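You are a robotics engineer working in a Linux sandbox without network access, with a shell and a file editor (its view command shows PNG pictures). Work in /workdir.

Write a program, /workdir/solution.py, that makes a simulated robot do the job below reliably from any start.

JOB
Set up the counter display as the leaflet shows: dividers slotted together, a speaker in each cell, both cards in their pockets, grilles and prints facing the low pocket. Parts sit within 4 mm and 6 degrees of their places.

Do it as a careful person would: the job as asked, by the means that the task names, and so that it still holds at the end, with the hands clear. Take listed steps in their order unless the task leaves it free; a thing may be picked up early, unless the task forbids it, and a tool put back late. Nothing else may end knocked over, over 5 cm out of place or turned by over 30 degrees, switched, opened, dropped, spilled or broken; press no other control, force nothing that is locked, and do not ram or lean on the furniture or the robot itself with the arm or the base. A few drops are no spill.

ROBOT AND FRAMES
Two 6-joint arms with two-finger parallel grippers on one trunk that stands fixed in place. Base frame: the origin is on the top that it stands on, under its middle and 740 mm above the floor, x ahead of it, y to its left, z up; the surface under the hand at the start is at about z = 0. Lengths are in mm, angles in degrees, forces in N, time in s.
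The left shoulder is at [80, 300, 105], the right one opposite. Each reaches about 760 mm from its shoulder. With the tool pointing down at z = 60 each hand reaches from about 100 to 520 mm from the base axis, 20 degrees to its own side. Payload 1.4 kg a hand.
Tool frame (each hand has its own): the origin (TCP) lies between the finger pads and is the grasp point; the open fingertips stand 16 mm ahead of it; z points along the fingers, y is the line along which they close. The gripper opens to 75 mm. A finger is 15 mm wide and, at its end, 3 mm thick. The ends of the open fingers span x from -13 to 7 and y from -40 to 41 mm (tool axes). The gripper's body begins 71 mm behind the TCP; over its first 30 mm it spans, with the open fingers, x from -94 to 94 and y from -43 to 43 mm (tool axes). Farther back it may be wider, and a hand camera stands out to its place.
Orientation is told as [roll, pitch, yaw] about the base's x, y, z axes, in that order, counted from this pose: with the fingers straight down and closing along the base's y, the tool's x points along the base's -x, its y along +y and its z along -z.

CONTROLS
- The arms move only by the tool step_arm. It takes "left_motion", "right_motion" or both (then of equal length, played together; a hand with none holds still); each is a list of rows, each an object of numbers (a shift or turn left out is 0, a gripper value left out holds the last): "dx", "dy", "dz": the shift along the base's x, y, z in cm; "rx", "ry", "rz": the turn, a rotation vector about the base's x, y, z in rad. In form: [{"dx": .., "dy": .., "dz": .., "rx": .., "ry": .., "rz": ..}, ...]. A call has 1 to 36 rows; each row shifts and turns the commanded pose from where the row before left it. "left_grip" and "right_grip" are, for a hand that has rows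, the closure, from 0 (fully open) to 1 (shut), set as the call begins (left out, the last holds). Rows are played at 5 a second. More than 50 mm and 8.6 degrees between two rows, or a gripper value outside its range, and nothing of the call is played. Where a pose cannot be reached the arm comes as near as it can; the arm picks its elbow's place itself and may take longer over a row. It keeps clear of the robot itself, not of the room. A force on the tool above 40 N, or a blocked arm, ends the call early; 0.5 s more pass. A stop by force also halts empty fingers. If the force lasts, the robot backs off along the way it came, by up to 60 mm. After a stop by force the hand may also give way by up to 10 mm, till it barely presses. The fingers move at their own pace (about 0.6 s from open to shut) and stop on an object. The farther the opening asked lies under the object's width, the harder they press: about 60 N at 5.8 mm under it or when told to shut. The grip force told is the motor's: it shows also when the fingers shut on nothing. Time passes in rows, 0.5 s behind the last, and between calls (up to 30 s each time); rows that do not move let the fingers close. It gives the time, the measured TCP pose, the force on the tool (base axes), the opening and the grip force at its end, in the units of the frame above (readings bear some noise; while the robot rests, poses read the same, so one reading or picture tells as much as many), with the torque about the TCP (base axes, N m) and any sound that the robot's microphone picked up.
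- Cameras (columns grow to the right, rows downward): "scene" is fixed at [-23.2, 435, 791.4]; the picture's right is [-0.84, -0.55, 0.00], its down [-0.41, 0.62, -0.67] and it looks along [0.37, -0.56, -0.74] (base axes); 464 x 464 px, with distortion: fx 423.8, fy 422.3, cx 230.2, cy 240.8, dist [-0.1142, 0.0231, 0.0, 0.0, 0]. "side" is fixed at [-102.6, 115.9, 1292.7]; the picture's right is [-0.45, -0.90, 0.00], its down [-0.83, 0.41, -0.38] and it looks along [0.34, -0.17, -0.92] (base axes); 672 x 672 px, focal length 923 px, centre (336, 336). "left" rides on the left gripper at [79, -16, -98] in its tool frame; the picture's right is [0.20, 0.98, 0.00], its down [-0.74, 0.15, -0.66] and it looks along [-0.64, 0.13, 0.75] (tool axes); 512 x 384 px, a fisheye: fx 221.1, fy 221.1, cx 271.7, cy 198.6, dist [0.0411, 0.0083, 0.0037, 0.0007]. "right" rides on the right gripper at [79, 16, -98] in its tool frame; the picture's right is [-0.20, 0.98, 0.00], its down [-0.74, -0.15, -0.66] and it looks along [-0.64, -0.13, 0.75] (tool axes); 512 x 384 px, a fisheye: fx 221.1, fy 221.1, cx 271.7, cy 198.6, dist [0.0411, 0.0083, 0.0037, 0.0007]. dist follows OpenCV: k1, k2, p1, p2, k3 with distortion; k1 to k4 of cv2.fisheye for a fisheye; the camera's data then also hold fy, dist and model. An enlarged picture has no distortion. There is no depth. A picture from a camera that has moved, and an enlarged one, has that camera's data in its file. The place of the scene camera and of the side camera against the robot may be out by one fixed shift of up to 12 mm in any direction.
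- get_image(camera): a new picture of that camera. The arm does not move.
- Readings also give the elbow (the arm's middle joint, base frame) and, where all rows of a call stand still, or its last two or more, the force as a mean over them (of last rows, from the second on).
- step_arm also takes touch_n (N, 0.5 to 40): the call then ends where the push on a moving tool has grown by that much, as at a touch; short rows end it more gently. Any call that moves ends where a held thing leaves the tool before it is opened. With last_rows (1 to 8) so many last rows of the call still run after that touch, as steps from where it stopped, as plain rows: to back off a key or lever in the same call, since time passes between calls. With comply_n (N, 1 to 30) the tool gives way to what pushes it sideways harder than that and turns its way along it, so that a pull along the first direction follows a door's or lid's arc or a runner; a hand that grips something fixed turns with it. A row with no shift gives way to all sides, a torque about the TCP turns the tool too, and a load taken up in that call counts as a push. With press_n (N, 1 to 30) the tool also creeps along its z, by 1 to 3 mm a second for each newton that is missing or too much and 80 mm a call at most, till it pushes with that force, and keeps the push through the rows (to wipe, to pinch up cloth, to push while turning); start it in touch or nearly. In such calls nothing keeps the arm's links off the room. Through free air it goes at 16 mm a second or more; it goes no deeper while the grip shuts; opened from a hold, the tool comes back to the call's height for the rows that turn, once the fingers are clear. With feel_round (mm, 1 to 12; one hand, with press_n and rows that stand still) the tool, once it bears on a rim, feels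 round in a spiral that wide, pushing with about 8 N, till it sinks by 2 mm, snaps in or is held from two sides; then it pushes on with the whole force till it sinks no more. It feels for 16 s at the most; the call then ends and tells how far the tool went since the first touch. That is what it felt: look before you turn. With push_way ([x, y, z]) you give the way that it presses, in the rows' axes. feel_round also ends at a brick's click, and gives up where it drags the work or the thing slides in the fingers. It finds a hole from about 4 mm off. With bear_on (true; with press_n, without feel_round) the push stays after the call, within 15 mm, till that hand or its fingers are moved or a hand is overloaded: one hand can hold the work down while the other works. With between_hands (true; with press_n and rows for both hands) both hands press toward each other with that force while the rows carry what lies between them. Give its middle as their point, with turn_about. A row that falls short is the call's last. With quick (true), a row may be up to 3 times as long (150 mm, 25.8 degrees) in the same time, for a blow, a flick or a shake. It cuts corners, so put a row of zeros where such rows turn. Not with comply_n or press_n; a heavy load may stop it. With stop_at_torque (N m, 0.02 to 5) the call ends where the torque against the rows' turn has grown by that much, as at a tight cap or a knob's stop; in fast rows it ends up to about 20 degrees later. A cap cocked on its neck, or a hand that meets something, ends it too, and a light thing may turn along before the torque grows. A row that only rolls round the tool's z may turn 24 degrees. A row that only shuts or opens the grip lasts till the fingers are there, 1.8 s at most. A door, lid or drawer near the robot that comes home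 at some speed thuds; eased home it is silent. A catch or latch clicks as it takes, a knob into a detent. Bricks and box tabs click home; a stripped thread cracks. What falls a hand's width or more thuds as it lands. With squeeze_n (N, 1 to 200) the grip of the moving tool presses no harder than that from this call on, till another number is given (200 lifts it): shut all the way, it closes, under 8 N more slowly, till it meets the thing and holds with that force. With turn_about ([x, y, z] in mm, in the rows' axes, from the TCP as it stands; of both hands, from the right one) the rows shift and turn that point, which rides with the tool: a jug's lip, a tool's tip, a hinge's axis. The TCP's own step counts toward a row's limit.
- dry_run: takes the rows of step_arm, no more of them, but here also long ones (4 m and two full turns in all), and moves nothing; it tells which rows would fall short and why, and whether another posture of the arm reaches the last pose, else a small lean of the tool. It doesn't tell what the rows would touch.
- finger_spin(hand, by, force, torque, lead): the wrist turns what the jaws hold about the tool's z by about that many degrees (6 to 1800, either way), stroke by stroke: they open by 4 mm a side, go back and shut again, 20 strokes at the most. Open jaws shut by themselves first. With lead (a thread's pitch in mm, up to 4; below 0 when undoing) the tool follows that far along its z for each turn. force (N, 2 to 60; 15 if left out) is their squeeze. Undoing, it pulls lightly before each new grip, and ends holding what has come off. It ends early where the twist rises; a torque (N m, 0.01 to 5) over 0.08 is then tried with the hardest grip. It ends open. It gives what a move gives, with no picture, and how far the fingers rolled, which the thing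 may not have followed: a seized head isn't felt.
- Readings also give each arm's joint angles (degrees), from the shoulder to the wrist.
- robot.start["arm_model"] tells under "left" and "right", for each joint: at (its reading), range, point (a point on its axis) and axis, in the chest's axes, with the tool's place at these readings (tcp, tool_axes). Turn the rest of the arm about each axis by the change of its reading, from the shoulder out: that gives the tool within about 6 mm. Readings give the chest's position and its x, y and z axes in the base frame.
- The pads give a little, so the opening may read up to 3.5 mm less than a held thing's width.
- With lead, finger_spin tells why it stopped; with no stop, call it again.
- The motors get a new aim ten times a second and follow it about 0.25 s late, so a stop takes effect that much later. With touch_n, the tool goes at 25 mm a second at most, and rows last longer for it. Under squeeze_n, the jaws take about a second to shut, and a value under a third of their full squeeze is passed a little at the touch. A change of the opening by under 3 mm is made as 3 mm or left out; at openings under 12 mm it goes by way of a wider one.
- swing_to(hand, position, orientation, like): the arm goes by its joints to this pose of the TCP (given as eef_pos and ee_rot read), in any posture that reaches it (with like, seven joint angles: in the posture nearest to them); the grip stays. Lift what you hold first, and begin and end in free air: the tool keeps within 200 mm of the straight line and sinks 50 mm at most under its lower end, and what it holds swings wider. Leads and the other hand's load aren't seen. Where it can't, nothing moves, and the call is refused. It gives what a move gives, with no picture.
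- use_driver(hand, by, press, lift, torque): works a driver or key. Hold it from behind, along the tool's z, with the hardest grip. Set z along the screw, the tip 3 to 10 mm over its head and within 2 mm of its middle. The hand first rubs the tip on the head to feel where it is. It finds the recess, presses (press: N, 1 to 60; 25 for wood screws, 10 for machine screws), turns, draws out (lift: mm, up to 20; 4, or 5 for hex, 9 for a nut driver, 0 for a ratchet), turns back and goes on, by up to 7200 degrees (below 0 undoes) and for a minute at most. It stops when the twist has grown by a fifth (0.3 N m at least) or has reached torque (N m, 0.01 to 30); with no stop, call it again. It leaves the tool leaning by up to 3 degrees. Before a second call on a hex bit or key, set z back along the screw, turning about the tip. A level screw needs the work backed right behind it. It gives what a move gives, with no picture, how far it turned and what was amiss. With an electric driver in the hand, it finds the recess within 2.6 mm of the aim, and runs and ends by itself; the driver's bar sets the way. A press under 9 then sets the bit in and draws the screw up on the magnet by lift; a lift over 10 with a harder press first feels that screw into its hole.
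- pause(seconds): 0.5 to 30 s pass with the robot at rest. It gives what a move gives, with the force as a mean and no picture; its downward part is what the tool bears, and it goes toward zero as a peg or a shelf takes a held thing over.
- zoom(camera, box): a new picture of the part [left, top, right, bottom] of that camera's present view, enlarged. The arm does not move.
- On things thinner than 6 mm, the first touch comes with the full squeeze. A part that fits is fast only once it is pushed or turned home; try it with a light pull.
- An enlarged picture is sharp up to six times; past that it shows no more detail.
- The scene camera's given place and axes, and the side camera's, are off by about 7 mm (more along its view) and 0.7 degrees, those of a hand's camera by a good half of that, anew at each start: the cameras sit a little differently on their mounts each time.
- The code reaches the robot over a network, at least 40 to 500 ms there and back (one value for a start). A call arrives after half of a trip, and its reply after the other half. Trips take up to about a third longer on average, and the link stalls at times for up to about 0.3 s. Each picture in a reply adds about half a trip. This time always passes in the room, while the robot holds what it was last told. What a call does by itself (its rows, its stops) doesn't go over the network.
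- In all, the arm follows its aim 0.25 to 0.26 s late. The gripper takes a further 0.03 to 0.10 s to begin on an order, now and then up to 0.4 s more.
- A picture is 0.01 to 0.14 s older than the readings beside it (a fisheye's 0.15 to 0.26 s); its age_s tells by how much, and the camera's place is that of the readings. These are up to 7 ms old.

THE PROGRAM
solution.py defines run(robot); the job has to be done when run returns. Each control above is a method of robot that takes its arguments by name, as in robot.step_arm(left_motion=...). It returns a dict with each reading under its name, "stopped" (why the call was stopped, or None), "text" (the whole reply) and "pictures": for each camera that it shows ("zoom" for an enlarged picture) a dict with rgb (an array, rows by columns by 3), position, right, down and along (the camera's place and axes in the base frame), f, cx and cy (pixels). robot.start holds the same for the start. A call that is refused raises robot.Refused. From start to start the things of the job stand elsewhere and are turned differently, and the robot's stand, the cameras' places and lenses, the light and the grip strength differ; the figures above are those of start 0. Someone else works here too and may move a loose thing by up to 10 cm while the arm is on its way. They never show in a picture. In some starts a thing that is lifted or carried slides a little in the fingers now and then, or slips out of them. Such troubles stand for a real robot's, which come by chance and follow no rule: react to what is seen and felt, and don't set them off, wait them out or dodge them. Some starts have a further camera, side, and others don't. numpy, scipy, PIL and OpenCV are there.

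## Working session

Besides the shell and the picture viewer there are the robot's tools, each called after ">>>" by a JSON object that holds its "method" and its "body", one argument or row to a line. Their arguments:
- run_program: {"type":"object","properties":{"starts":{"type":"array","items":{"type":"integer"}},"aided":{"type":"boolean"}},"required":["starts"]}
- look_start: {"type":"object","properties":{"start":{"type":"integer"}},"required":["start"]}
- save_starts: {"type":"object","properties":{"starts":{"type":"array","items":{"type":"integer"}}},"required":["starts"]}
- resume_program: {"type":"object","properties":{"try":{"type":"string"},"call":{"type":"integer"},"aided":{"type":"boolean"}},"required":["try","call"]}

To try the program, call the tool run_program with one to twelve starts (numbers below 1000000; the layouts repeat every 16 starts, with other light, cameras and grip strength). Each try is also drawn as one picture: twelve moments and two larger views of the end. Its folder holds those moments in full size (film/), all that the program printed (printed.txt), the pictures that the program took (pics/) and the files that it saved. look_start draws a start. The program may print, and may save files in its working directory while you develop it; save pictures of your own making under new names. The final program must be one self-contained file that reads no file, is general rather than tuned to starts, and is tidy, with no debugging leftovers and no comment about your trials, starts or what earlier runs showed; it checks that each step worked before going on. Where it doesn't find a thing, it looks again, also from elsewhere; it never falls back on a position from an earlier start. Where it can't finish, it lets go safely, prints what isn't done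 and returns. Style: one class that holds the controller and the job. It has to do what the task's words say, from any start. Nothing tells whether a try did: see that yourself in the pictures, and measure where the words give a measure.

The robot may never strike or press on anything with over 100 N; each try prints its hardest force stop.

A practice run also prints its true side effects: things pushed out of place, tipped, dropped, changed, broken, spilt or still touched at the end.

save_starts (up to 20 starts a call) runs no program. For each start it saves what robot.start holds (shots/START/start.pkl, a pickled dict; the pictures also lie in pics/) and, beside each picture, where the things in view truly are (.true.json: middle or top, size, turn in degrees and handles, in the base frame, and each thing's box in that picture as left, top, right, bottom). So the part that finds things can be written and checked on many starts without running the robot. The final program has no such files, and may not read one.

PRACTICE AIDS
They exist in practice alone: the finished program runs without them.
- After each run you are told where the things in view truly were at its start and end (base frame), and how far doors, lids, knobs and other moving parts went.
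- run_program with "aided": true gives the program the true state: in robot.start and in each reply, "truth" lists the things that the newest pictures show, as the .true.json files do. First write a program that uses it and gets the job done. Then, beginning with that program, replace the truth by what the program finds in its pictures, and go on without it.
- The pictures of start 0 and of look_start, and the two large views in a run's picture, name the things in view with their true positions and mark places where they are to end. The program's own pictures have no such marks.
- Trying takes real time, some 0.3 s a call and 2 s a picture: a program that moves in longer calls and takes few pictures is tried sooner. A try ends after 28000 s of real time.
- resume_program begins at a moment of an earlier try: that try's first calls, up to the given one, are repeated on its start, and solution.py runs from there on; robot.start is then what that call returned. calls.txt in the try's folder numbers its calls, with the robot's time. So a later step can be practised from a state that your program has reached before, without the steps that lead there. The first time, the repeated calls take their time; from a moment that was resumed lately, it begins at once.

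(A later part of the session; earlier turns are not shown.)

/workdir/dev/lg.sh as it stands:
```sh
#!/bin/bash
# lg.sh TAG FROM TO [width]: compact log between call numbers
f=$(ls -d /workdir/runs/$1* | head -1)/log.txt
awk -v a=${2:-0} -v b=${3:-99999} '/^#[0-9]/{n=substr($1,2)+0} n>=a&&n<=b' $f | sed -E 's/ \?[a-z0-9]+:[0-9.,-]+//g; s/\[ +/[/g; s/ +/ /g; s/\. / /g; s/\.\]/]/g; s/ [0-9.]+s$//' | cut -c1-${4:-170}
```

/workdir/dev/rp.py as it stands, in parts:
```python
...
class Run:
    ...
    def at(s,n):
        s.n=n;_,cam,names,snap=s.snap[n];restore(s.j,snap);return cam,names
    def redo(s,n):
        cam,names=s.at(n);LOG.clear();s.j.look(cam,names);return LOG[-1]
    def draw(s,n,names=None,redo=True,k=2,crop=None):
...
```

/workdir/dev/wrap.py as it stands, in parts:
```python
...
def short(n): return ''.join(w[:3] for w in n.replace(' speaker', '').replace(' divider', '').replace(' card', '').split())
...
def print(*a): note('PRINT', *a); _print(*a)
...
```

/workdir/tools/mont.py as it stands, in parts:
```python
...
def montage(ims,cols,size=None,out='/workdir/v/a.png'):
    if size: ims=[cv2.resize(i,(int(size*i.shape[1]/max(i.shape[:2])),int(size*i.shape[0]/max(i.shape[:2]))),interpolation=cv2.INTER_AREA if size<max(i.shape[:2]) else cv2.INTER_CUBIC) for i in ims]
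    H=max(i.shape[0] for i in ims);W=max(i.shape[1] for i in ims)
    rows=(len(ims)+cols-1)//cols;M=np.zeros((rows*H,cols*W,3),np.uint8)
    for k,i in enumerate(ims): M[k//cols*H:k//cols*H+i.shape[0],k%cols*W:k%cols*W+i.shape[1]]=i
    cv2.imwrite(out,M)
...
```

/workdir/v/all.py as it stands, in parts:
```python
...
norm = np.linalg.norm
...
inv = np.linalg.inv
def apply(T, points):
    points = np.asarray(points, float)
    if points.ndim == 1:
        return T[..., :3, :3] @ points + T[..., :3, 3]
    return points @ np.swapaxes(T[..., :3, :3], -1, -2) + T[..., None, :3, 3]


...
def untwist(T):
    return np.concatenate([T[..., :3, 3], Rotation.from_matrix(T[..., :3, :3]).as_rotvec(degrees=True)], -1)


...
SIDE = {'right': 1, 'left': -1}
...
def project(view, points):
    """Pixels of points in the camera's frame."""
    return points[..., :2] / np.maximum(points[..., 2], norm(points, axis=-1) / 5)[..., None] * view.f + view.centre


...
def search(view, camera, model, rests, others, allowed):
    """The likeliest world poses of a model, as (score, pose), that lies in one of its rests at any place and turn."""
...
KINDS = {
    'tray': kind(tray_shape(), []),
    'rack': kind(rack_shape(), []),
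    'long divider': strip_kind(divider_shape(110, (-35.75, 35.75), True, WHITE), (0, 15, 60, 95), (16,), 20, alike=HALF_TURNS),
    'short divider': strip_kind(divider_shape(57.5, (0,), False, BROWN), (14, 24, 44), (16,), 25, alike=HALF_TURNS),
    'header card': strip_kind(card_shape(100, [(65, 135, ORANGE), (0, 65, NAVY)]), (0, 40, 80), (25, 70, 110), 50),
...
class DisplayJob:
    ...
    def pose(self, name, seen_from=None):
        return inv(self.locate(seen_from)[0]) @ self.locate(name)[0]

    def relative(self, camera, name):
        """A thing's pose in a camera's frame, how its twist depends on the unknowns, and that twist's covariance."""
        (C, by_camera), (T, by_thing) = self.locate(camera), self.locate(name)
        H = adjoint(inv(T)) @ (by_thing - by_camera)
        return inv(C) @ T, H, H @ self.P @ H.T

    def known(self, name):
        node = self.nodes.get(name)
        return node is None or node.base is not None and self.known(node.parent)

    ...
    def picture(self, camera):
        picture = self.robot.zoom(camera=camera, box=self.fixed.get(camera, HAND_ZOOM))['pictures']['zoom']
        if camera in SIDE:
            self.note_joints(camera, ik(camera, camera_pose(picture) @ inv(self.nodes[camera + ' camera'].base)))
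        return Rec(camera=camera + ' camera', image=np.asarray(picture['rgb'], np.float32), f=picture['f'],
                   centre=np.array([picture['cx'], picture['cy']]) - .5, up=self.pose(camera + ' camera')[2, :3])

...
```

View /workdir/v/a.png

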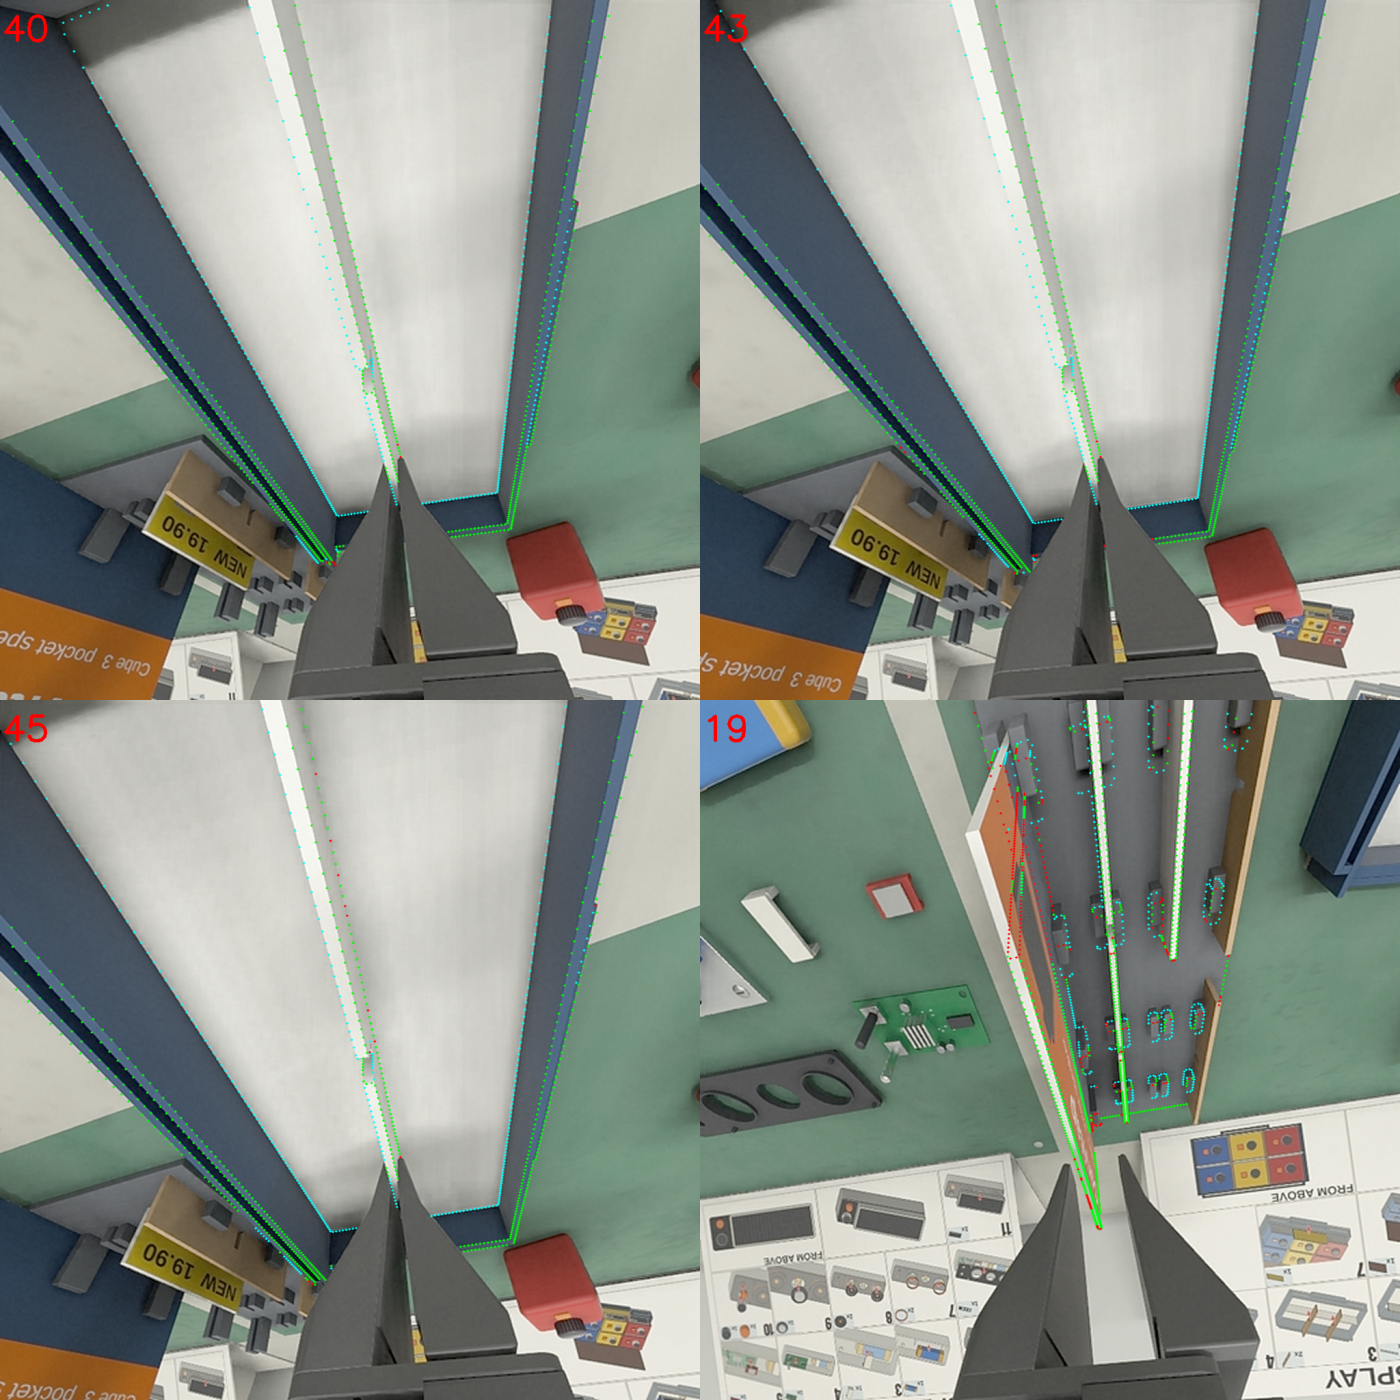

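```bash
cd /workdir; export OMP_NUM_THREADS=1; rm -f v/a.png; cat > /tmp/a.py <<'EOF'
import sys;sys.argv=sys.argv[:1]
exec(open('/workdir/dev/rp.py').read())
R=Run('018_start3');ims=[]
for n in (31,35,37,40,43,45):
    im=R.draw(n,['long divider'],True,6);j=R.j
    T,H,S=j.relative('right camera','long divider');print(n,'inhand',untwist(j.pose('long divider','right')@KINDS['long divider'].grasps[78]),'sd',np.sqrt(np.diag(S)))
    if n>35: T,H,S=j.relative('tray','long divider');print('   rel tray',T[:3,3],'sd',np.sqrt(np.diag(S)))
    v=j.picture('right');P=project(v,apply(j.pose('long divider','right camera'),[(35.75,0,25),(-35.75,0,25)]))*6;c=P[P[:,1].argmin()]
    ims.append(cv2.getRectSubPix(im,(420,420),tuple(c.astype(float))))
montage(ims,3,420)
EOF
python3 /tmp/a.py; dev/lg.sh 018_start3 0 14 250
```

```text
#31 look right lon:97.9/223 0.1s
31 inhand [ 2.92 -0.3  30.77 -0.11  0.11  0.2 ] sd [0.49 0.14 0.6  0.2  0.17 0.06]
#35 look right lon:99.9/163 0.1s
35 inhand [ 0.55  0.06 -0.07  0.18  0.47  0.11] sd [1.42 0.19 1.41 0.28 1.47 0.22]
#37 look right tra:100.9/554(25) lon:98.9/121 0.1s
37 inhand [0.6  0.09 0.08 0.28 0.73 0.14] sd [1.14 0.17 1.28 0.21 1.22 0.18]
   rel tray [-5.23 -1.55 63.44] sd [1.23 0.27 1.3  0.28 1.23 0.2 ]
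#40 look right tra:99.9/489 lon:98.9/121 0.1s
40 inhand [0.63 0.09 0.16 0.35 0.85 0.18] sd [0.98 0.15 1.2  0.18 1.08 0.16]
   rel tray [-0.47  0.38 34.65] sd [1.06 0.22 1.21 0.25 1.08 0.18]
#43 look right tra:99.9/460(13) lon:98.9/121 0.1s
43 inhand [0.85 0.1  0.3  0.38 0.43 0.22] sd [0.89 0.14 1.13 0.17 0.98 0.14]
   rel tray [-2.7  -0.61 25.96] sd [1.02 0.2  1.14 0.23 0.99 0.17]
#45 look right tra:100.9/435 lon:76.9,91.9/121(53) 0.1s
45 inhand [ 1.46  0.11  0.37  0.48 -3.46  0.3 ] sd [1.24 0.21 1.8  0.29 1.56 0.21]
   rel tray [-4.71 -1.51 17.54] sd [1.32 0.25 1.81 0.33 1.56 0.23]
#1 r to [377 -297 214] miss [-2 -0.9 -2.5] 0.5 F [1 -0 1] 
#2 l to [377 296 202] miss [-1.3 0.3 -2.2] 0.3 F [4 0 2] 
#3 l to [265 376 241] miss [-1.5 1.1 0.7] 0.5 F [2 -1 4] 
#4 r to [204 -93 237] miss [1 2 1.6] 0.8 F [3 1 3] 
#5 look right rigfin:99.9/128 +tra:42.7,43.7,41.7,99.9,57.8,58.7,60.7 +red1:97.8,97.6 +red2:97.6 +yel1:93.5 +blu1:88.8
#6 r to [296 -215 230] miss [0.8 -0.1 -4.9] 1.0 F [0 0 0] 
#7 look right rigfin:99.9/142 tra:90.9,90.9/377 red1:49.6,94.7/187(63)
#8 r to [299 -367 236] miss [-1.9 -2 1.4] 0.8 F [2 1 1] 
#9 look right rigfin:99.9/142
#10 l to [186 81 237] miss [0.9 -2.7 1.5] 0.9 F [0 1 -0] 
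#11 look left leffin:98.9/124 !tra:64.9/740 +tra:90.9,67.8,65.8,64.8 red1:15.1,96.7/216(91) red2:100.8/159(21) blu1:100.9/51(17) +rac:92.8 hea:99.8/297 pri:96.9,96.9/118 lon:100.9/120 sho1:92.9,92.9/26
#12 r to [268 -375 242] miss [1.8 -0.2 1.4] 0.9 F [2 1 1] 
#13 l to [287 197 235] miss [0.5 2.2 -0.1] 0.5 F [1 -1 1] 
#14 look left leffin:97.9/140 tra:95.9,95.9/549(23) rac:91.9,92.9/256(13) hea:98.8/253 pri:100.9/129 lon:99.9/140 sho1:88.9,88.9/24 red1:97.6/227 red2:89.8,88.8/227 yel1:87.7,100.6/159(57) +yel2:94.7
```

View /workdir/v/a.png

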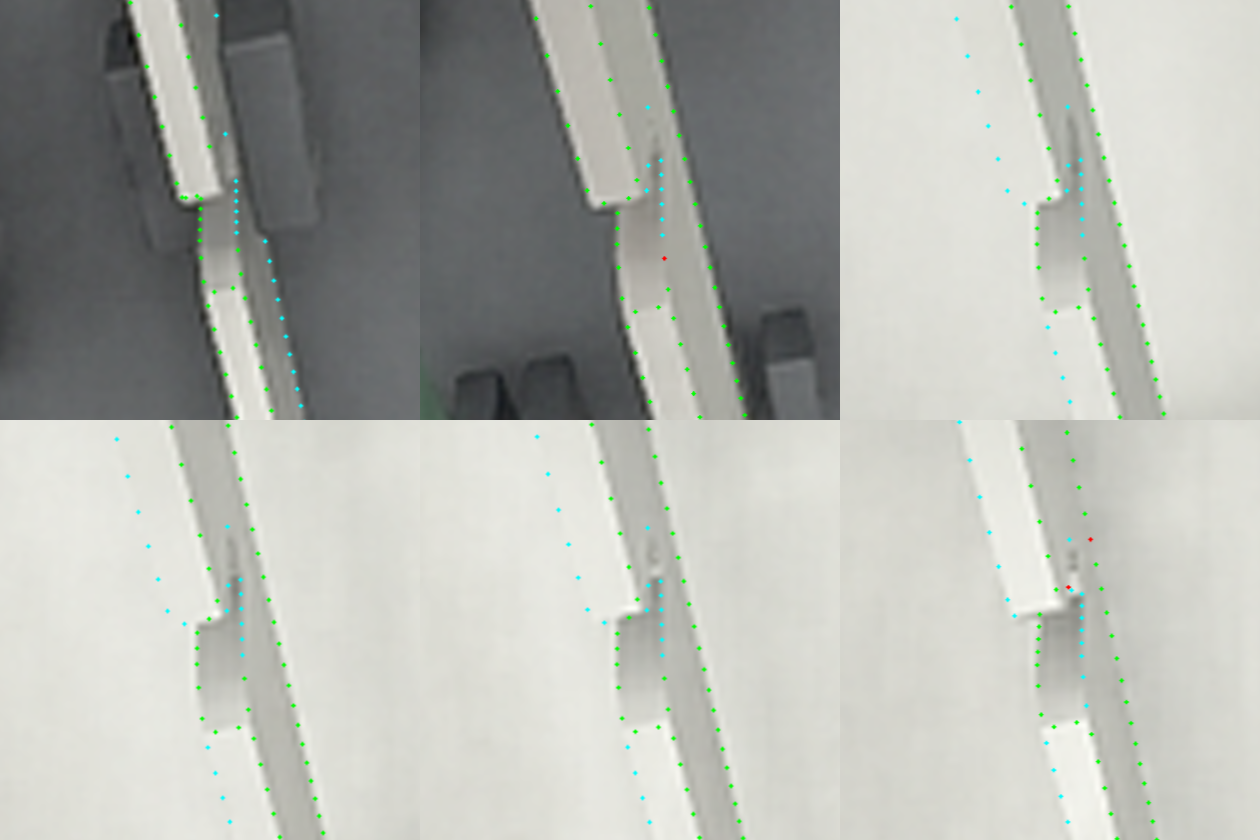

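```bash
cd /workdir; dev/lg.sh 018_start12 208 232 140; echo; dev/lg.sh 018_start4 255 351 120 | grep -v " to \[" | grep -v "^plan" | awk '/look/{l=$0;next}{print l; l=""; print}' | grep . | cut -c1-110 | paste -sd' ' | sed 's/ #/\n#/g' | head -60
```

```text
#208 r to [240 28 119] miss [1.2 -1.5 -0.7] 0.4 F [-3 -4 -3] 
#209 look right blu2:87.9,88.8/94
#209 STAGE
plan blue speaker 2 ('2.8', 'right', 256, 'direct')
#210 r to [184 -258 133] miss [-0.4 0.9 1 ] 0.6 F [2 2 1] 
#211 look right tra:98.9/219 lon:93.9,100.9/28 red1:92.6,90.6/37 red2:95.6,95.6/38 blu1:100.8/56 blu2:85.8,84.8/93
#212 r to [183 -258 86] miss [-1.4 0.4 0.6] 0.4 F [1 0 0] 
#213 r to [186 -259 80] miss [-0.5 -0.6 0.9] 0.7 F [-0 1 0] 
#214 look right tra:98.9/192 blu2:85.8,81.8/86
 feet x 1.0 y -0.8 -0.8 z 30.5..31.4
#215 r to [188 -258 68] miss [0.7 0.4 -1.2] 0.4 F [1 -0 0] contact
 feet x -0.3 y 0.6 0.5 z 18.5..19.0
#216 look right tra:91.9,91.9/196 !blu2:56.8,57.8,57.8/84
PRINT the blue speaker 2 is not seen where it should be
#216 RECOVER
#217 r grip 0 -> 53.6 53.5
#218 r to [188 -257 123] miss [0.7 1.2 0.2] 0.3 F [-2 -2 -3] 
#218 STAGE
plan blue speaker 2 ('3.0', 'right', 256, 'direct')
#219 r to [185 -257 132] miss [1 1.2 1 ] 0.4 F [1 0 -4] 
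#220 look right tra:97.9/219 lon:96.9,100.9/28 red1:88.6,85.6/25 red2:86.6,92.6/21 blu1:100.8/57 blu2:85.8,84.8/94
#221 r to [184 -257 85] miss [-0.7 1.5 0.2] 0.4 F [-0 -2 1] 
#222 r to [186 -258 78] miss [-0.7 0 -1.6] 0.4 F [-1 1 0] 
#223 look right tra:98.9/194 blu2:83.8,83.8/84
 feet x 0.6 y -0.3 -0.6 z 28.0..28.6
#224 r to [187 -258 69] miss [-0.1 0.2 -0.5] 0.3 F [-1 0 -0] contact
 feet x 0.2 y -0.1 -0.2 z 19.3..19.7
#225 look right tra:91.9,91.9/195 !blu2:55.8,57.8,57.8/83
PRINT the blue speaker 2 is not seen where it should be
#225 RECOVER
#226 r grip 0 -> 53.6 52.2
#227 r to [189 -259 121] miss [1.3 -1 -1.8] 0.1 F [-2 -1 -4] 
#227 STAGE
plan blue speaker 2 ('2.9', 'right', 256, 'direct')
#228 r to [185 -258 132] miss [0.8 -0.1 1.2] 0.4 F [0 -0 -3] 
#229 look right tra:99.9/193 lon:96.8,100.8/26 red1:89.7,87.7/27 red2:90.6,91.6/21 blu1:100.8/56 blu2:85.8,85.8/89
#230 r to [183 -259 84] miss [-1.5 -0.6 -0.4] 0.2 F [2 1 1] 
#231 r to [187 -260 78] miss [-0.2 -1.6 -0.9] 0.6 F [-1 1 -0] 
#232 look right tra:91.9,91.9/196 blu2:70.8,71.8,71.8/86
 feet x 2.1 y -0.1 -0.2 z 28.7..29.6

#255 r grip 18.0 -> 18.1 0.1
#257 look right !tra:55.9,57.9/94 hea:90.3,90.3/520 red1:91.8,88.8/65 red2:67.6,66.6,72.6/90 yel1:66.6,63.6,63  feet final [-0.07 -0.54 1.29 -0.42 -0.14 0.16]
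#257 STAGE
#261 look right pri:97.9/199
#263 r grip 0 -> 1.9 52.3
#265 look right pri:92.9,90.9/132
#265 STAGE
#270 look right tra:85.9,86.9/175 pri:99.9/134  feet x -0.5 y 0.1 -0.3 z 14.3..14.3  feet x -1.1 y 0.5 0.3 z 9.6..10.3  feet x -1.0 y -1.7 -1.2 z 9.5..10.6
#273 look right tra:80.9,80.9/164 pri:97.9/107  feet x -0.7 y -1.9 -1.1 z 9.4..10.7
#275 look right tra:88.9,89.9/196 pri:99.9/134  feet x -0.3 y 0.3 0.0 z 12.9..13.4  feet x -0.9 y 0.2 0.3 z 10.5..11.3  feet x -1.3 y -0.3 -0.2 z 10.1..11.2
#278 look right tra:91.9,90.9/168 pri:96.9,94.9/135  feet x -0.5 y -0.1 0.1 z 10.3..11.5
#280 look right tra:80.9,84.9/181 pri:99.9/137  feet x -1.4 y -0.2 -0.5 z 12.2..12.4
#282 look right tra:90.9,90.9/167 pri:99.9/137  feet x -1.2 y -0.3 -0.3 z 12.9..13.1  feet x -1.9 y -0.6 -0.2 z 11.5..12.5  feet x -2.0 y -0.8 -0.6 z 11.0..12.3
#285 look right tra:90.9,90.9/164 pri:94.9,94.9/137  feet x -1.3 y -0.3 -0.0 z 11.2..12.7
#287 look right tra:87.9,88.9/166 pri:97.9/137  feet x -1.7 y -0.1 0.1 z 13.1..13.6
#289 look right tra:88.9,88.9/161 pri:96.9,96.9/136  feet x -1.7 y -0.3 0.2 z 13.2..13.9
#291 look right tra:85.9,86.9/162 pri:96.9,96.9/137  feet x -1.7 y -0.2 0.0 z 14.0..14.2  feet x -1.9 y -0.6 -0.2 z 13.3..14.0  feet x -2.4 y -0.5 -0.5 z 12.3..13.8
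#294 look right tra:89.9,90.9/159 pri:94.9,94.9/136  feet x -2.2 y -0.3 -0.1 z 12.3..14.0
#296 look right tra:88.9,88.9/161 pri:96.9,96.9/137  feet x -2.2 y -0.2 -0.3 z 13.5..15.0
#298 look right tra:89.9,89.9/162 pri:94.9,93.9/137  feet x -2.2 y -0.2 -0.4 z 13.6..15.1
#300 look right tra:87.9,88.9/160 pri:96.9,96.9/136  feet x -2.2 y -0.2 -0.4 z 13.8..15.1  feet x -1.8 y -0.6 -0.6 z 11.5..13.0  feet x -1.7 y -0.7 -0.9 z 11.0..13.0
#303 look right tra:89.9,90.9/160 pri:87.9,93.9/136(17)  feet x -1.1 y -0.4 -0.5 z 10.6..13.6
#305 look right tra:89.9,89.9/166 pri:94.9,95.9/139  feet x -1.6 y -0.5 -0.6 z 14.3..14.7
#307 look right tra:90.9,89.9/168 pri:94.9,94.9/139  feet x -1.8 y -0.6 -0.7 z 14.1..15.1
#309 look right tra:88.9,88.9/165 pri:97.9/139  feet x -1.9 y -0.5 -0.4 z 14.5..15.3  feet x -0.6 y -0.6 -0.2 z 13.1..13.2  feet x 1.3 y -1.0 -1.4 z 10.3..10.4
#312 look right tra:89.9,88.9/161 pri:75.7,79.7,88.9/110(75)  feet x -2.2 y -0.0 -0.7 z 5.5..15.7 PRINT the price card does not go in
#312 RECOVER
#313 r grip 0 -> 1.9 52.3
#314 STAGE
#320 look left pri:99.7/138
#322 l grip 0 -> 2.1 51.9
#323 r grip 20.0 -> 20.0 0.1
#326 look left pri:98.9/186
#326 STAGE
#332 look right pri:97.9,97.9/204
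#334 r grip 0 -> 1.9 52.0
#335 l grip 20.0 -> 20.2 0.0
#338 look right pri:100.9/142
#338 STAGE
#343 look right tra:86.9,86.9/169 pri:99.9/136  feet x 0.4 y 0.3 0.4 z 12.5..12.7  feet x 0.4 y -0.8 -0.9 z 2.2..2.3
#345 look right tra:87.9,88.9/159 pri:97.9/105  feet x 0.3 y -0.7 -0.7 z 2.2..2.3
#347 look right tra:87.9,87.9/155 pri:95.9,96.9/100  feet x 0.4 y -1.1 -1.1 z -1.2..-1.0
#348 r grip 7.5 -> 8.0 0.1
#350 look right tra:75.9,75.9/226 hea:90.8,94.8/255 pri:67.9,84.9/160 red1:92.9,95.9/40 red2:98.6/92 yel1:89.3  feet final [-0.91 -0.06 1.99 0.01 -0.19 0.14] end: calls 351 clock 590.8 real 660 zero [0.19 0.45 -0.5 0.27 -1.3 -4.72] [-1.79 0.74 -0.35 2.65 -2.07 -0.91]
```

```bash
cd /workdir; export OMP_NUM_THREADS=1; rm -f v/a.png; python3 dev/rp.py 018_start12 2 480 214 216; cp v/a.png /tmp/1.png; python3 dev/rp.py 018_start4 2 480 270 285 312 343; python3 -c "
import cv2,numpy as np
a=cv2.imread('/tmp/1.png');b=cv2.imread('/workdir/v/a.png');cv2.imwrite('/workdir/v/a.png',np.hstack([np.vstack([a[:,:480],a[:,480:]]),b]))"; dev/lg.sh 018_start4 265 278 140
```

```text
#214 look right tra:98.9/192 blu2:85.8,81.8/86 0.2s
#216 look right tra:91.9,91.9/196 !blu2:56.8,57.8,57.8/84 0.4s
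#270 look right tra:85.9,86.9/175 pri:99.9/134 0.3s
#285 look right tra:90.9,90.9/164 pri:94.9,94.9/137 0.3s
#312 look right tra:89.9,88.9/161 pri:75.7,79.7,88.9/110(75) 0.4s
#343 look right tra:86.9,86.9/169 pri:99.9/136 0.3s
#265 look right pri:92.9,90.9/132
#265 STAGE
plan price card ('0.0', 'right', 236, 'direct')
#266 r to [223 -82 99] miss [-0 -1.5 -1.9] 0.4 F [1 -0 1] 
#267 look right tra:84.8,84.8/186 hea:96.8,96.8/139 pri:96.9,94.9/136 red1:92.9,90.9/39 red2:91.6,93.6/92 yel1:91.4,91.4/101 yel2:94.6,93.5/
#268 r to [227 -90 68] miss [-0.3 0.4 -0.4] 0.2 F [-1 1 2] 
#269 r to [230 -92 64] miss [0.7 0.9 2.3] 0.1 F [-0 1 2] 
#270 look right tra:85.9,86.9/175 pri:99.9/134
 feet x -0.5 y 0.1 -0.3 z 14.3..14.3
#271 r to [231 -93 59] miss [-0.4 2.8 7.9] 0.7 F [0 4 10] contact
 feet x -1.1 y 0.5 0.3 z 9.6..10.3
#272 r to [230 -92 59] miss [-0.3 1.9 6.9] 0.9 F [-4 -1 3] contact
 feet x -1.0 y -1.7 -1.2 z 9.5..10.6
#273 look right tra:80.9,80.9/164 pri:97.9/107
 feet x -0.7 y -1.9 -1.1 z 9.4..10.7
#274 r to [230 -93 62] miss [-0.6 -0.7 0.9] 0.3 F [-3 -3 -2] 
#275 look right tra:88.9,89.9/196 pri:99.9/134
 feet x -0.3 y 0.3 0.0 z 12.9..13.4
#276 r to [231 -93 59] miss [-0.8 3 8.9] 0.7 F [-0 4 9] contact
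 feet x -0.9 y 0.2 0.3 z 10.5..11.3
#277 r to [231 -92 59] miss [0.3 1.3 7.6] 0.7 F [-3 -2 4] contact
 feet x -1.3 y -0.3 -0.2 z 10.1..11.2
#278 look right tra:91.9,90.9/168 pri:96.9,94.9/135
 feet x -0.5 y -0.1 0.1 z 10.3..11.5
```

View /workdir/v/a.png

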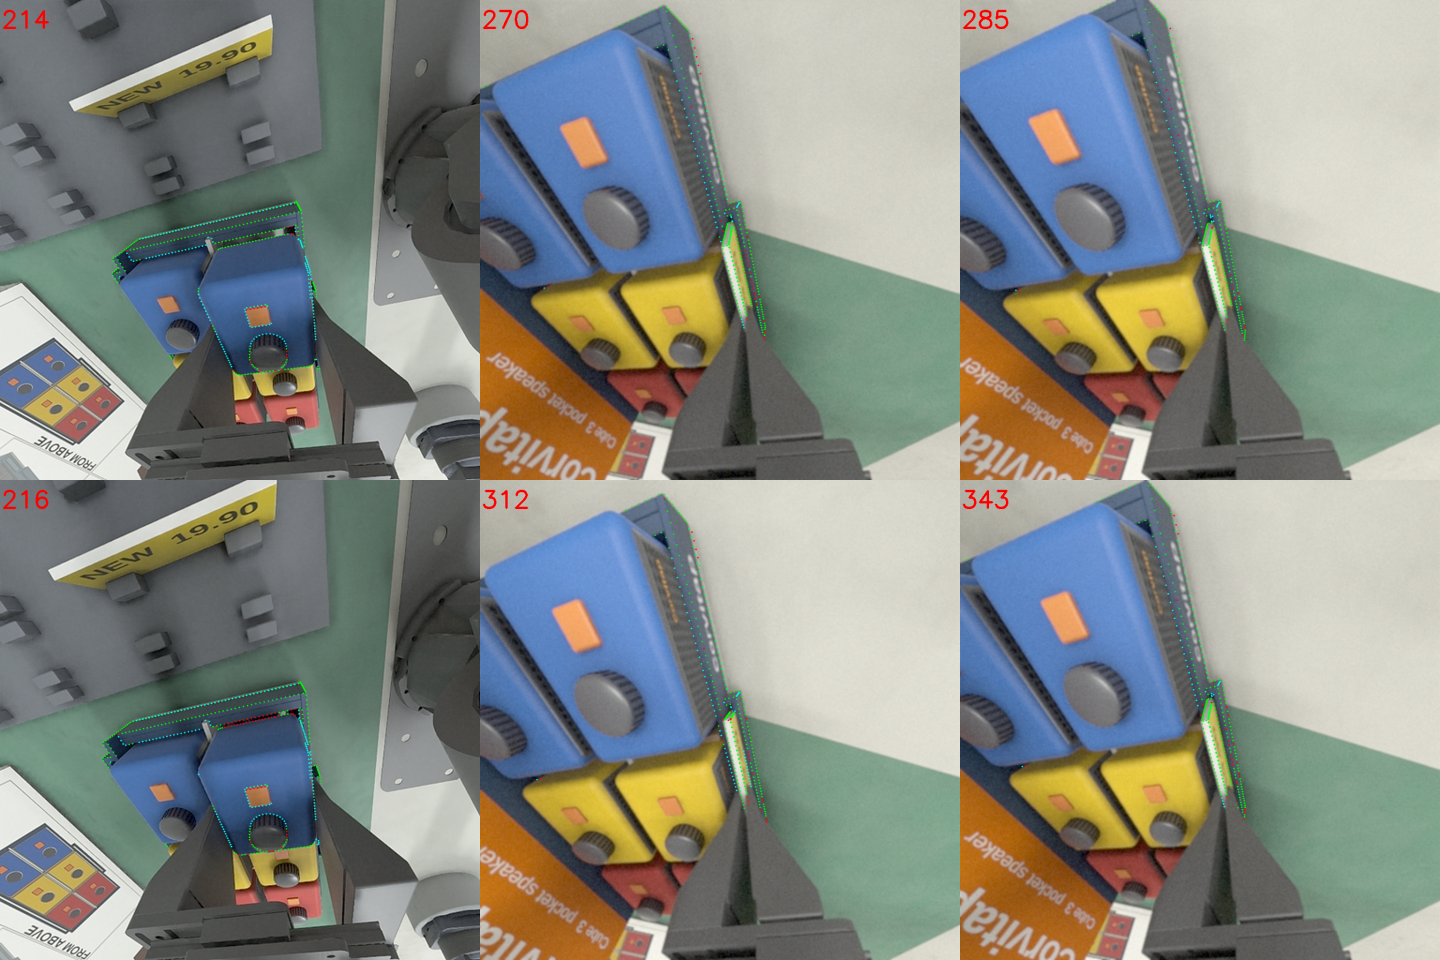

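```bash
cd /workdir; export OMP_NUM_THREADS=1; cat > dev/inn.py <<'EOF'
import sys;A=sys.argv[1:];sys.argv=sys.argv[:1]
exec(open('/workdir/dev/rp.py').read())
R=Run(A[0]);j=R.j
for n in [n for n in R.snap if int(A[1])<=n<=int(A[2])]:
    cam,names=R.at(n);j.picture(cam);pre={t:j.relative(cam+' camera',t) for t in j.things if j.known(t) and not j.nodes[t].parent}
    l=R.redo(n);print(n,cam,'zero',j.x[j.arms[cam].zero].round(1),'sd',np.sqrt(np.diag(j.P))[j.arms[cam].zero].round(1),'cam',j.x[j.nodes[cam+' camera'].block].round(1))
    for t,(T,H,S) in pre.items():
        if re.search(r'[ +]'+short(t)+':',l): print('     ',short(t),untwist(inv(T)@j.pose(t,cam+' camera')).round(1),'sd',np.sqrt(np.diag(S)).round(1),'at',j.pose(t)[:2,3].round())
EOF
python3 dev/inn.py 018_start3 5 27 | sed -E 's/\[ +/[/g; s/ +/ /g'
```

```text
5 right zero [0.3 -1.2 0.1 -2.9 2.6 -1.4] sd [1.5 1.5 1.1 0.8 0.9 1.6] cam [-3.8 -3.7 2.3 -0.1 0.1 -0. ]
7 right zero [-1.4 1.7 -1.9 -4.1 0.9 -4.4] sd [1.3 0.6 0.6 0.5 0.5 0.6] cam [-4. -3.7 2.3 -0.1 0.2 -0. ]
 tra [0.6 -9.5 -1. 0.5 -0.2 0.1] sd [4.8 4. 1.8 0.3 0.3 0.3] at [267. 20.]
 red1 [-2.3 -7.9 -2.4 0.4 -0.4 1.2] sd [4.7 4.8 1.9 0.3 0.3 1.2] at [476. 88.]
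9 right zero [-1.4 1.7 -1.9 -4.1 0.9 -4.4] sd [1.3 0.6 0.6 0.4 0.5 0.6] cam [-4.1 -3.7 2.3 -0.1 0.2 -0. ]
11 left zero [-4.7 1. 0.1 2.3 0.5 -1.4] sd [0.8 0.8 0.7 0.4 0.6 1.3] cam [3.8 -5. -1.4 0.4 0.2 -0.2]
 tra [31.6 28.3 17.8 3.5 1.8 2. ] sd [21.5 21.7 18.8 3. 2.8 3.2] at [246. 39.]
 red1 [38.3 3.8 17. 3.9 0.3 -0.7] sd [20. 29.3 23.2 3.4 2.2 3.4] at [448. 131.]
 red2 [34.6 -30.5 6.7 2.3 -3.2 2.5] sd [20.8 23.4 13. 3. 2.8 3.3] at [273. 218.]
 blu1 [46.3 -15.9 3.5 3.2 -2.2 1.4] sd [17.6 24.3 9. 3.3 2.3 3.4] at [169. 228.]
14 left zero [-3.9 0.8 -0.1 2.5 0.7 0.1] sd [0.4 0.4 0.4 0.3 0.3 0.4] cam [3.6 -4.9 -1.3 0.5 0.2 -0.3]
 tra [4.6 -8.3 -4.4 -0.8 -0.3 0.5] sd [2.1 3.6 1. 0.2 0.2 0.2] at [242. 40.]
 rac [2.4 -9.5 -7.3 -0.8 -0.2 0.6] sd [2.3 3.8 1.6 0.2 0.2 0.3] at [391. -118.]
 red1 [2. -10.2 -4.3 -0.8 0. 0.5] sd [1.9 4. 1.1 0.2 0.2 0.7] at [443. 134.]
 red2 [-7.7 -6.9 -2.2 -0.4 0.7 0.6] sd [3.4 2.3 0.7 0.2 0.2 0.4] at [266. 219.]
 yel1 [-11.5 10.2 -1.6 0.8 0.1 2.8] sd [2.1 4.3 1. 0.2 0.2 2.6] at [407. 305.]
16 left zero [-3.8 0.3 0. 2.8 0.5 0.7] sd [0.3 0.3 0.3 0.3 0.3 0.3] cam [3.5 -5.1 -1.2 0.4 0.3 -0.3]
 red1 [1.8 -7.5 -3.9 -0.5 -0.1 1.2] sd [1.3 1.4 0.7 0.1 0.2 0.6] at [439. 138.]
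 red2 [-4.3 -4.8 -2. -0.4 0.4 0. ] sd [1.2 1. 0.5 0.1 0.2 0.3] at [263. 220.]
 yel1 [-3.8 5.7 -2. 0.5 0.2 0.2] sd [1.1 1.4 0.6 0.2 0.2 0.6] at [401. 307.]
 yel2 [-3.3 5. -1.5 0.5 0.3 -0.1] sd [1. 1.2 0.5 0.2 0.2 0.4] at [290. 321.]
19 right zero [4. 0.6 -0.9 -4.7 0.8 -5.1] sd [0.3 0.4 0.5 0.4 0.4 0.4] cam [-4.2 -3.6 2.3 -0.1 0.3 -0. ]
21 right zero [4. 0.4 -0.8 -4.7 0.8 -5.1] sd [0.3 0.4 0.5 0.4 0.3 0.4] cam [-4.2 -3.6 2.3 -0.1 0.3 -0. ]
27 right zero [3.8 0.8 -1.2 -4.3 0.5 -5.3] sd [0.2 0.4 0.4 0.3 0.3 0.3] cam [-4.1 -3.5 2.3 -0.1 0.2 -0. ]
 rac [7.9 3. 2. -0.1 0.7 -0.6] sd [2.1 1.8 2.1 0.3 0.4 0.3] at [378. -125.]
```

```bash
cd /workdir; export OMP_NUM_THREADS=1; cat > dev/inn2.py <<'EOF'
import sys;A=sys.argv[1:];sys.argv=sys.argv[:1]
exec(open('/workdir/dev/rp.py').read())
for tag in A:
  R=Run(tag);j=R.j;lastq={};out=[];ns=sorted(R.snap)
  for n,nx in zip(ns,ns[1:]):
    cam,names=R.at(n)
    if cam not in SIDE: continue
    q=j.arms[cam].read;d=np.abs(q-lastq.get(cam,q)).max();lastq[cam]=q
    if d<15: continue
    j.picture(cam);pre={t:j.relative(cam+' camera',t) for t in names if t in j.things and j.known(t) and not j.nodes[t].parent}
    if not pre: continue
    l=R.redo(n)
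    for t,(T,H,S) in pre.items():
        if re.search(r'[ +]'+short(t)+':',l):
            e=untwist(inv(T)@j.pose(t,cam+' camera'));out.append('%d%s:%.1f/%.1f'%(n,cam[0],norm(e[:3]),np.sqrt(np.trace(S[:3,:3]))));break
  print(tag,*out)
EOF
(python3 dev/inn2.py 018_start3 018_start2 >/tmp/a.txt & python3 dev/inn2.py 018_start4 018_start12 > /tmp/b.txt; wait); cat /tmp/a.txt /tmp/b.txt
```

```text
018_start3 7r:9.6/6.6 14l:10.4/4.3 16l:8.6/2.1 27r:8.7/3.4 29r:2.5/2.7 37r:5.1/2.8 50r:2.6/2.3 58r:2.5/2.5 74r:0.8/2.2 82r:2.5/2.6 97l:4.7/3.1 105l:3.4/2.9 122r:1.3/2.6
018_start2 7r:5.7/6.3 9r:1.6/2.1 14l:5.7/4.3 17r:2.4/2.8 25r:1.3/3.1 27r:2.0/2.2 35r:4.6/2.4 50r:1.7/2.0 52r:2.4/1.7 60r:3.0/2.2 74r:1.9/1.9 76r:1.7/2.1 84r:3.1/2.3 96r:2.5/2.0 99l:6.7/2.9 107l:7.1/3.2 119l:5.0/2.4 127l:3.3/2.7 144l:7.2/2.4 152l:2.8/2.7 169r:0.9/2.3 177r:0.8/2.5 183r:1.6/2.3 191r:2.4/2.3 203r:2.2/2.5 211r:2.2/2.6 217r:1.1/2.5 225r:1.0/2.2 237r:1.1/2.3 245r:1.7/2.4 251r:2.1/2.4 259r:0.8/2.2 271r:3.4/2.3 303r:2.5/2.5 319r:4.7/1.9 327r:2.3/2.4
018_start4 7r:9.5/6.5 9r:6.4/2.3 13l:5.9/4.7 16r:1.8/2.3 24r:2.0/2.9 26r:1.1/2.2 34r:3.3/2.3 45r:1.1/1.9 47r:2.1/1.4 55r:2.7/2.1 67r:1.5/1.9 69r:1.8/2.1 77r:1.3/2.4 89r:1.3/2.1 91r:5.8/2.6 99r:1.3/2.4 112l:6.9/3.4 120l:11.0/3.5 123l:3.6/2.3 137r:2.6/2.9 145r:2.6/2.7 157r:2.0/2.3 165r:2.6/2.5 181r:1.7/2.4 189r:1.2/2.4 204l:5.5/2.7 212l:6.9/3.3 219r:4.1/4.8 227r:0.9/2.3 239r:3.7/2.3 259r:2.3/2.1 267r:1.0/2.2 340r:1.3/2.3
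018_start12 7r:11.6/6.8 9r:1.4/2.1 13l:12.1/4.9 16r:1.5/2.5 24r:1.7/2.9 26r:3.5/2.2 34r:4.2/2.3 49r:1.0/1.9 51r:2.3/2.3 59r:1.1/2.1 73r:1.5/1.9 75r:2.4/1.9 83r:1.1/2.0 93r:1.9/1.8 95r:1.6/1.9 103r:1.3/2.1 117r:1.9/1.9 125r:1.6/2.1 139r:5.5/2.3 147r:2.1/2.4 159r:5.0/2.6 167r:1.1/2.4 181r:4.6/1.9 189r:1.4/2.3 203r:1.4/2.5 211r:1.0/2.3 241r:1.0/1.9 243r:4.2/2.1 251r:1.2/2.4 263r:3.2/2.1 271r:1.1/2.0
```

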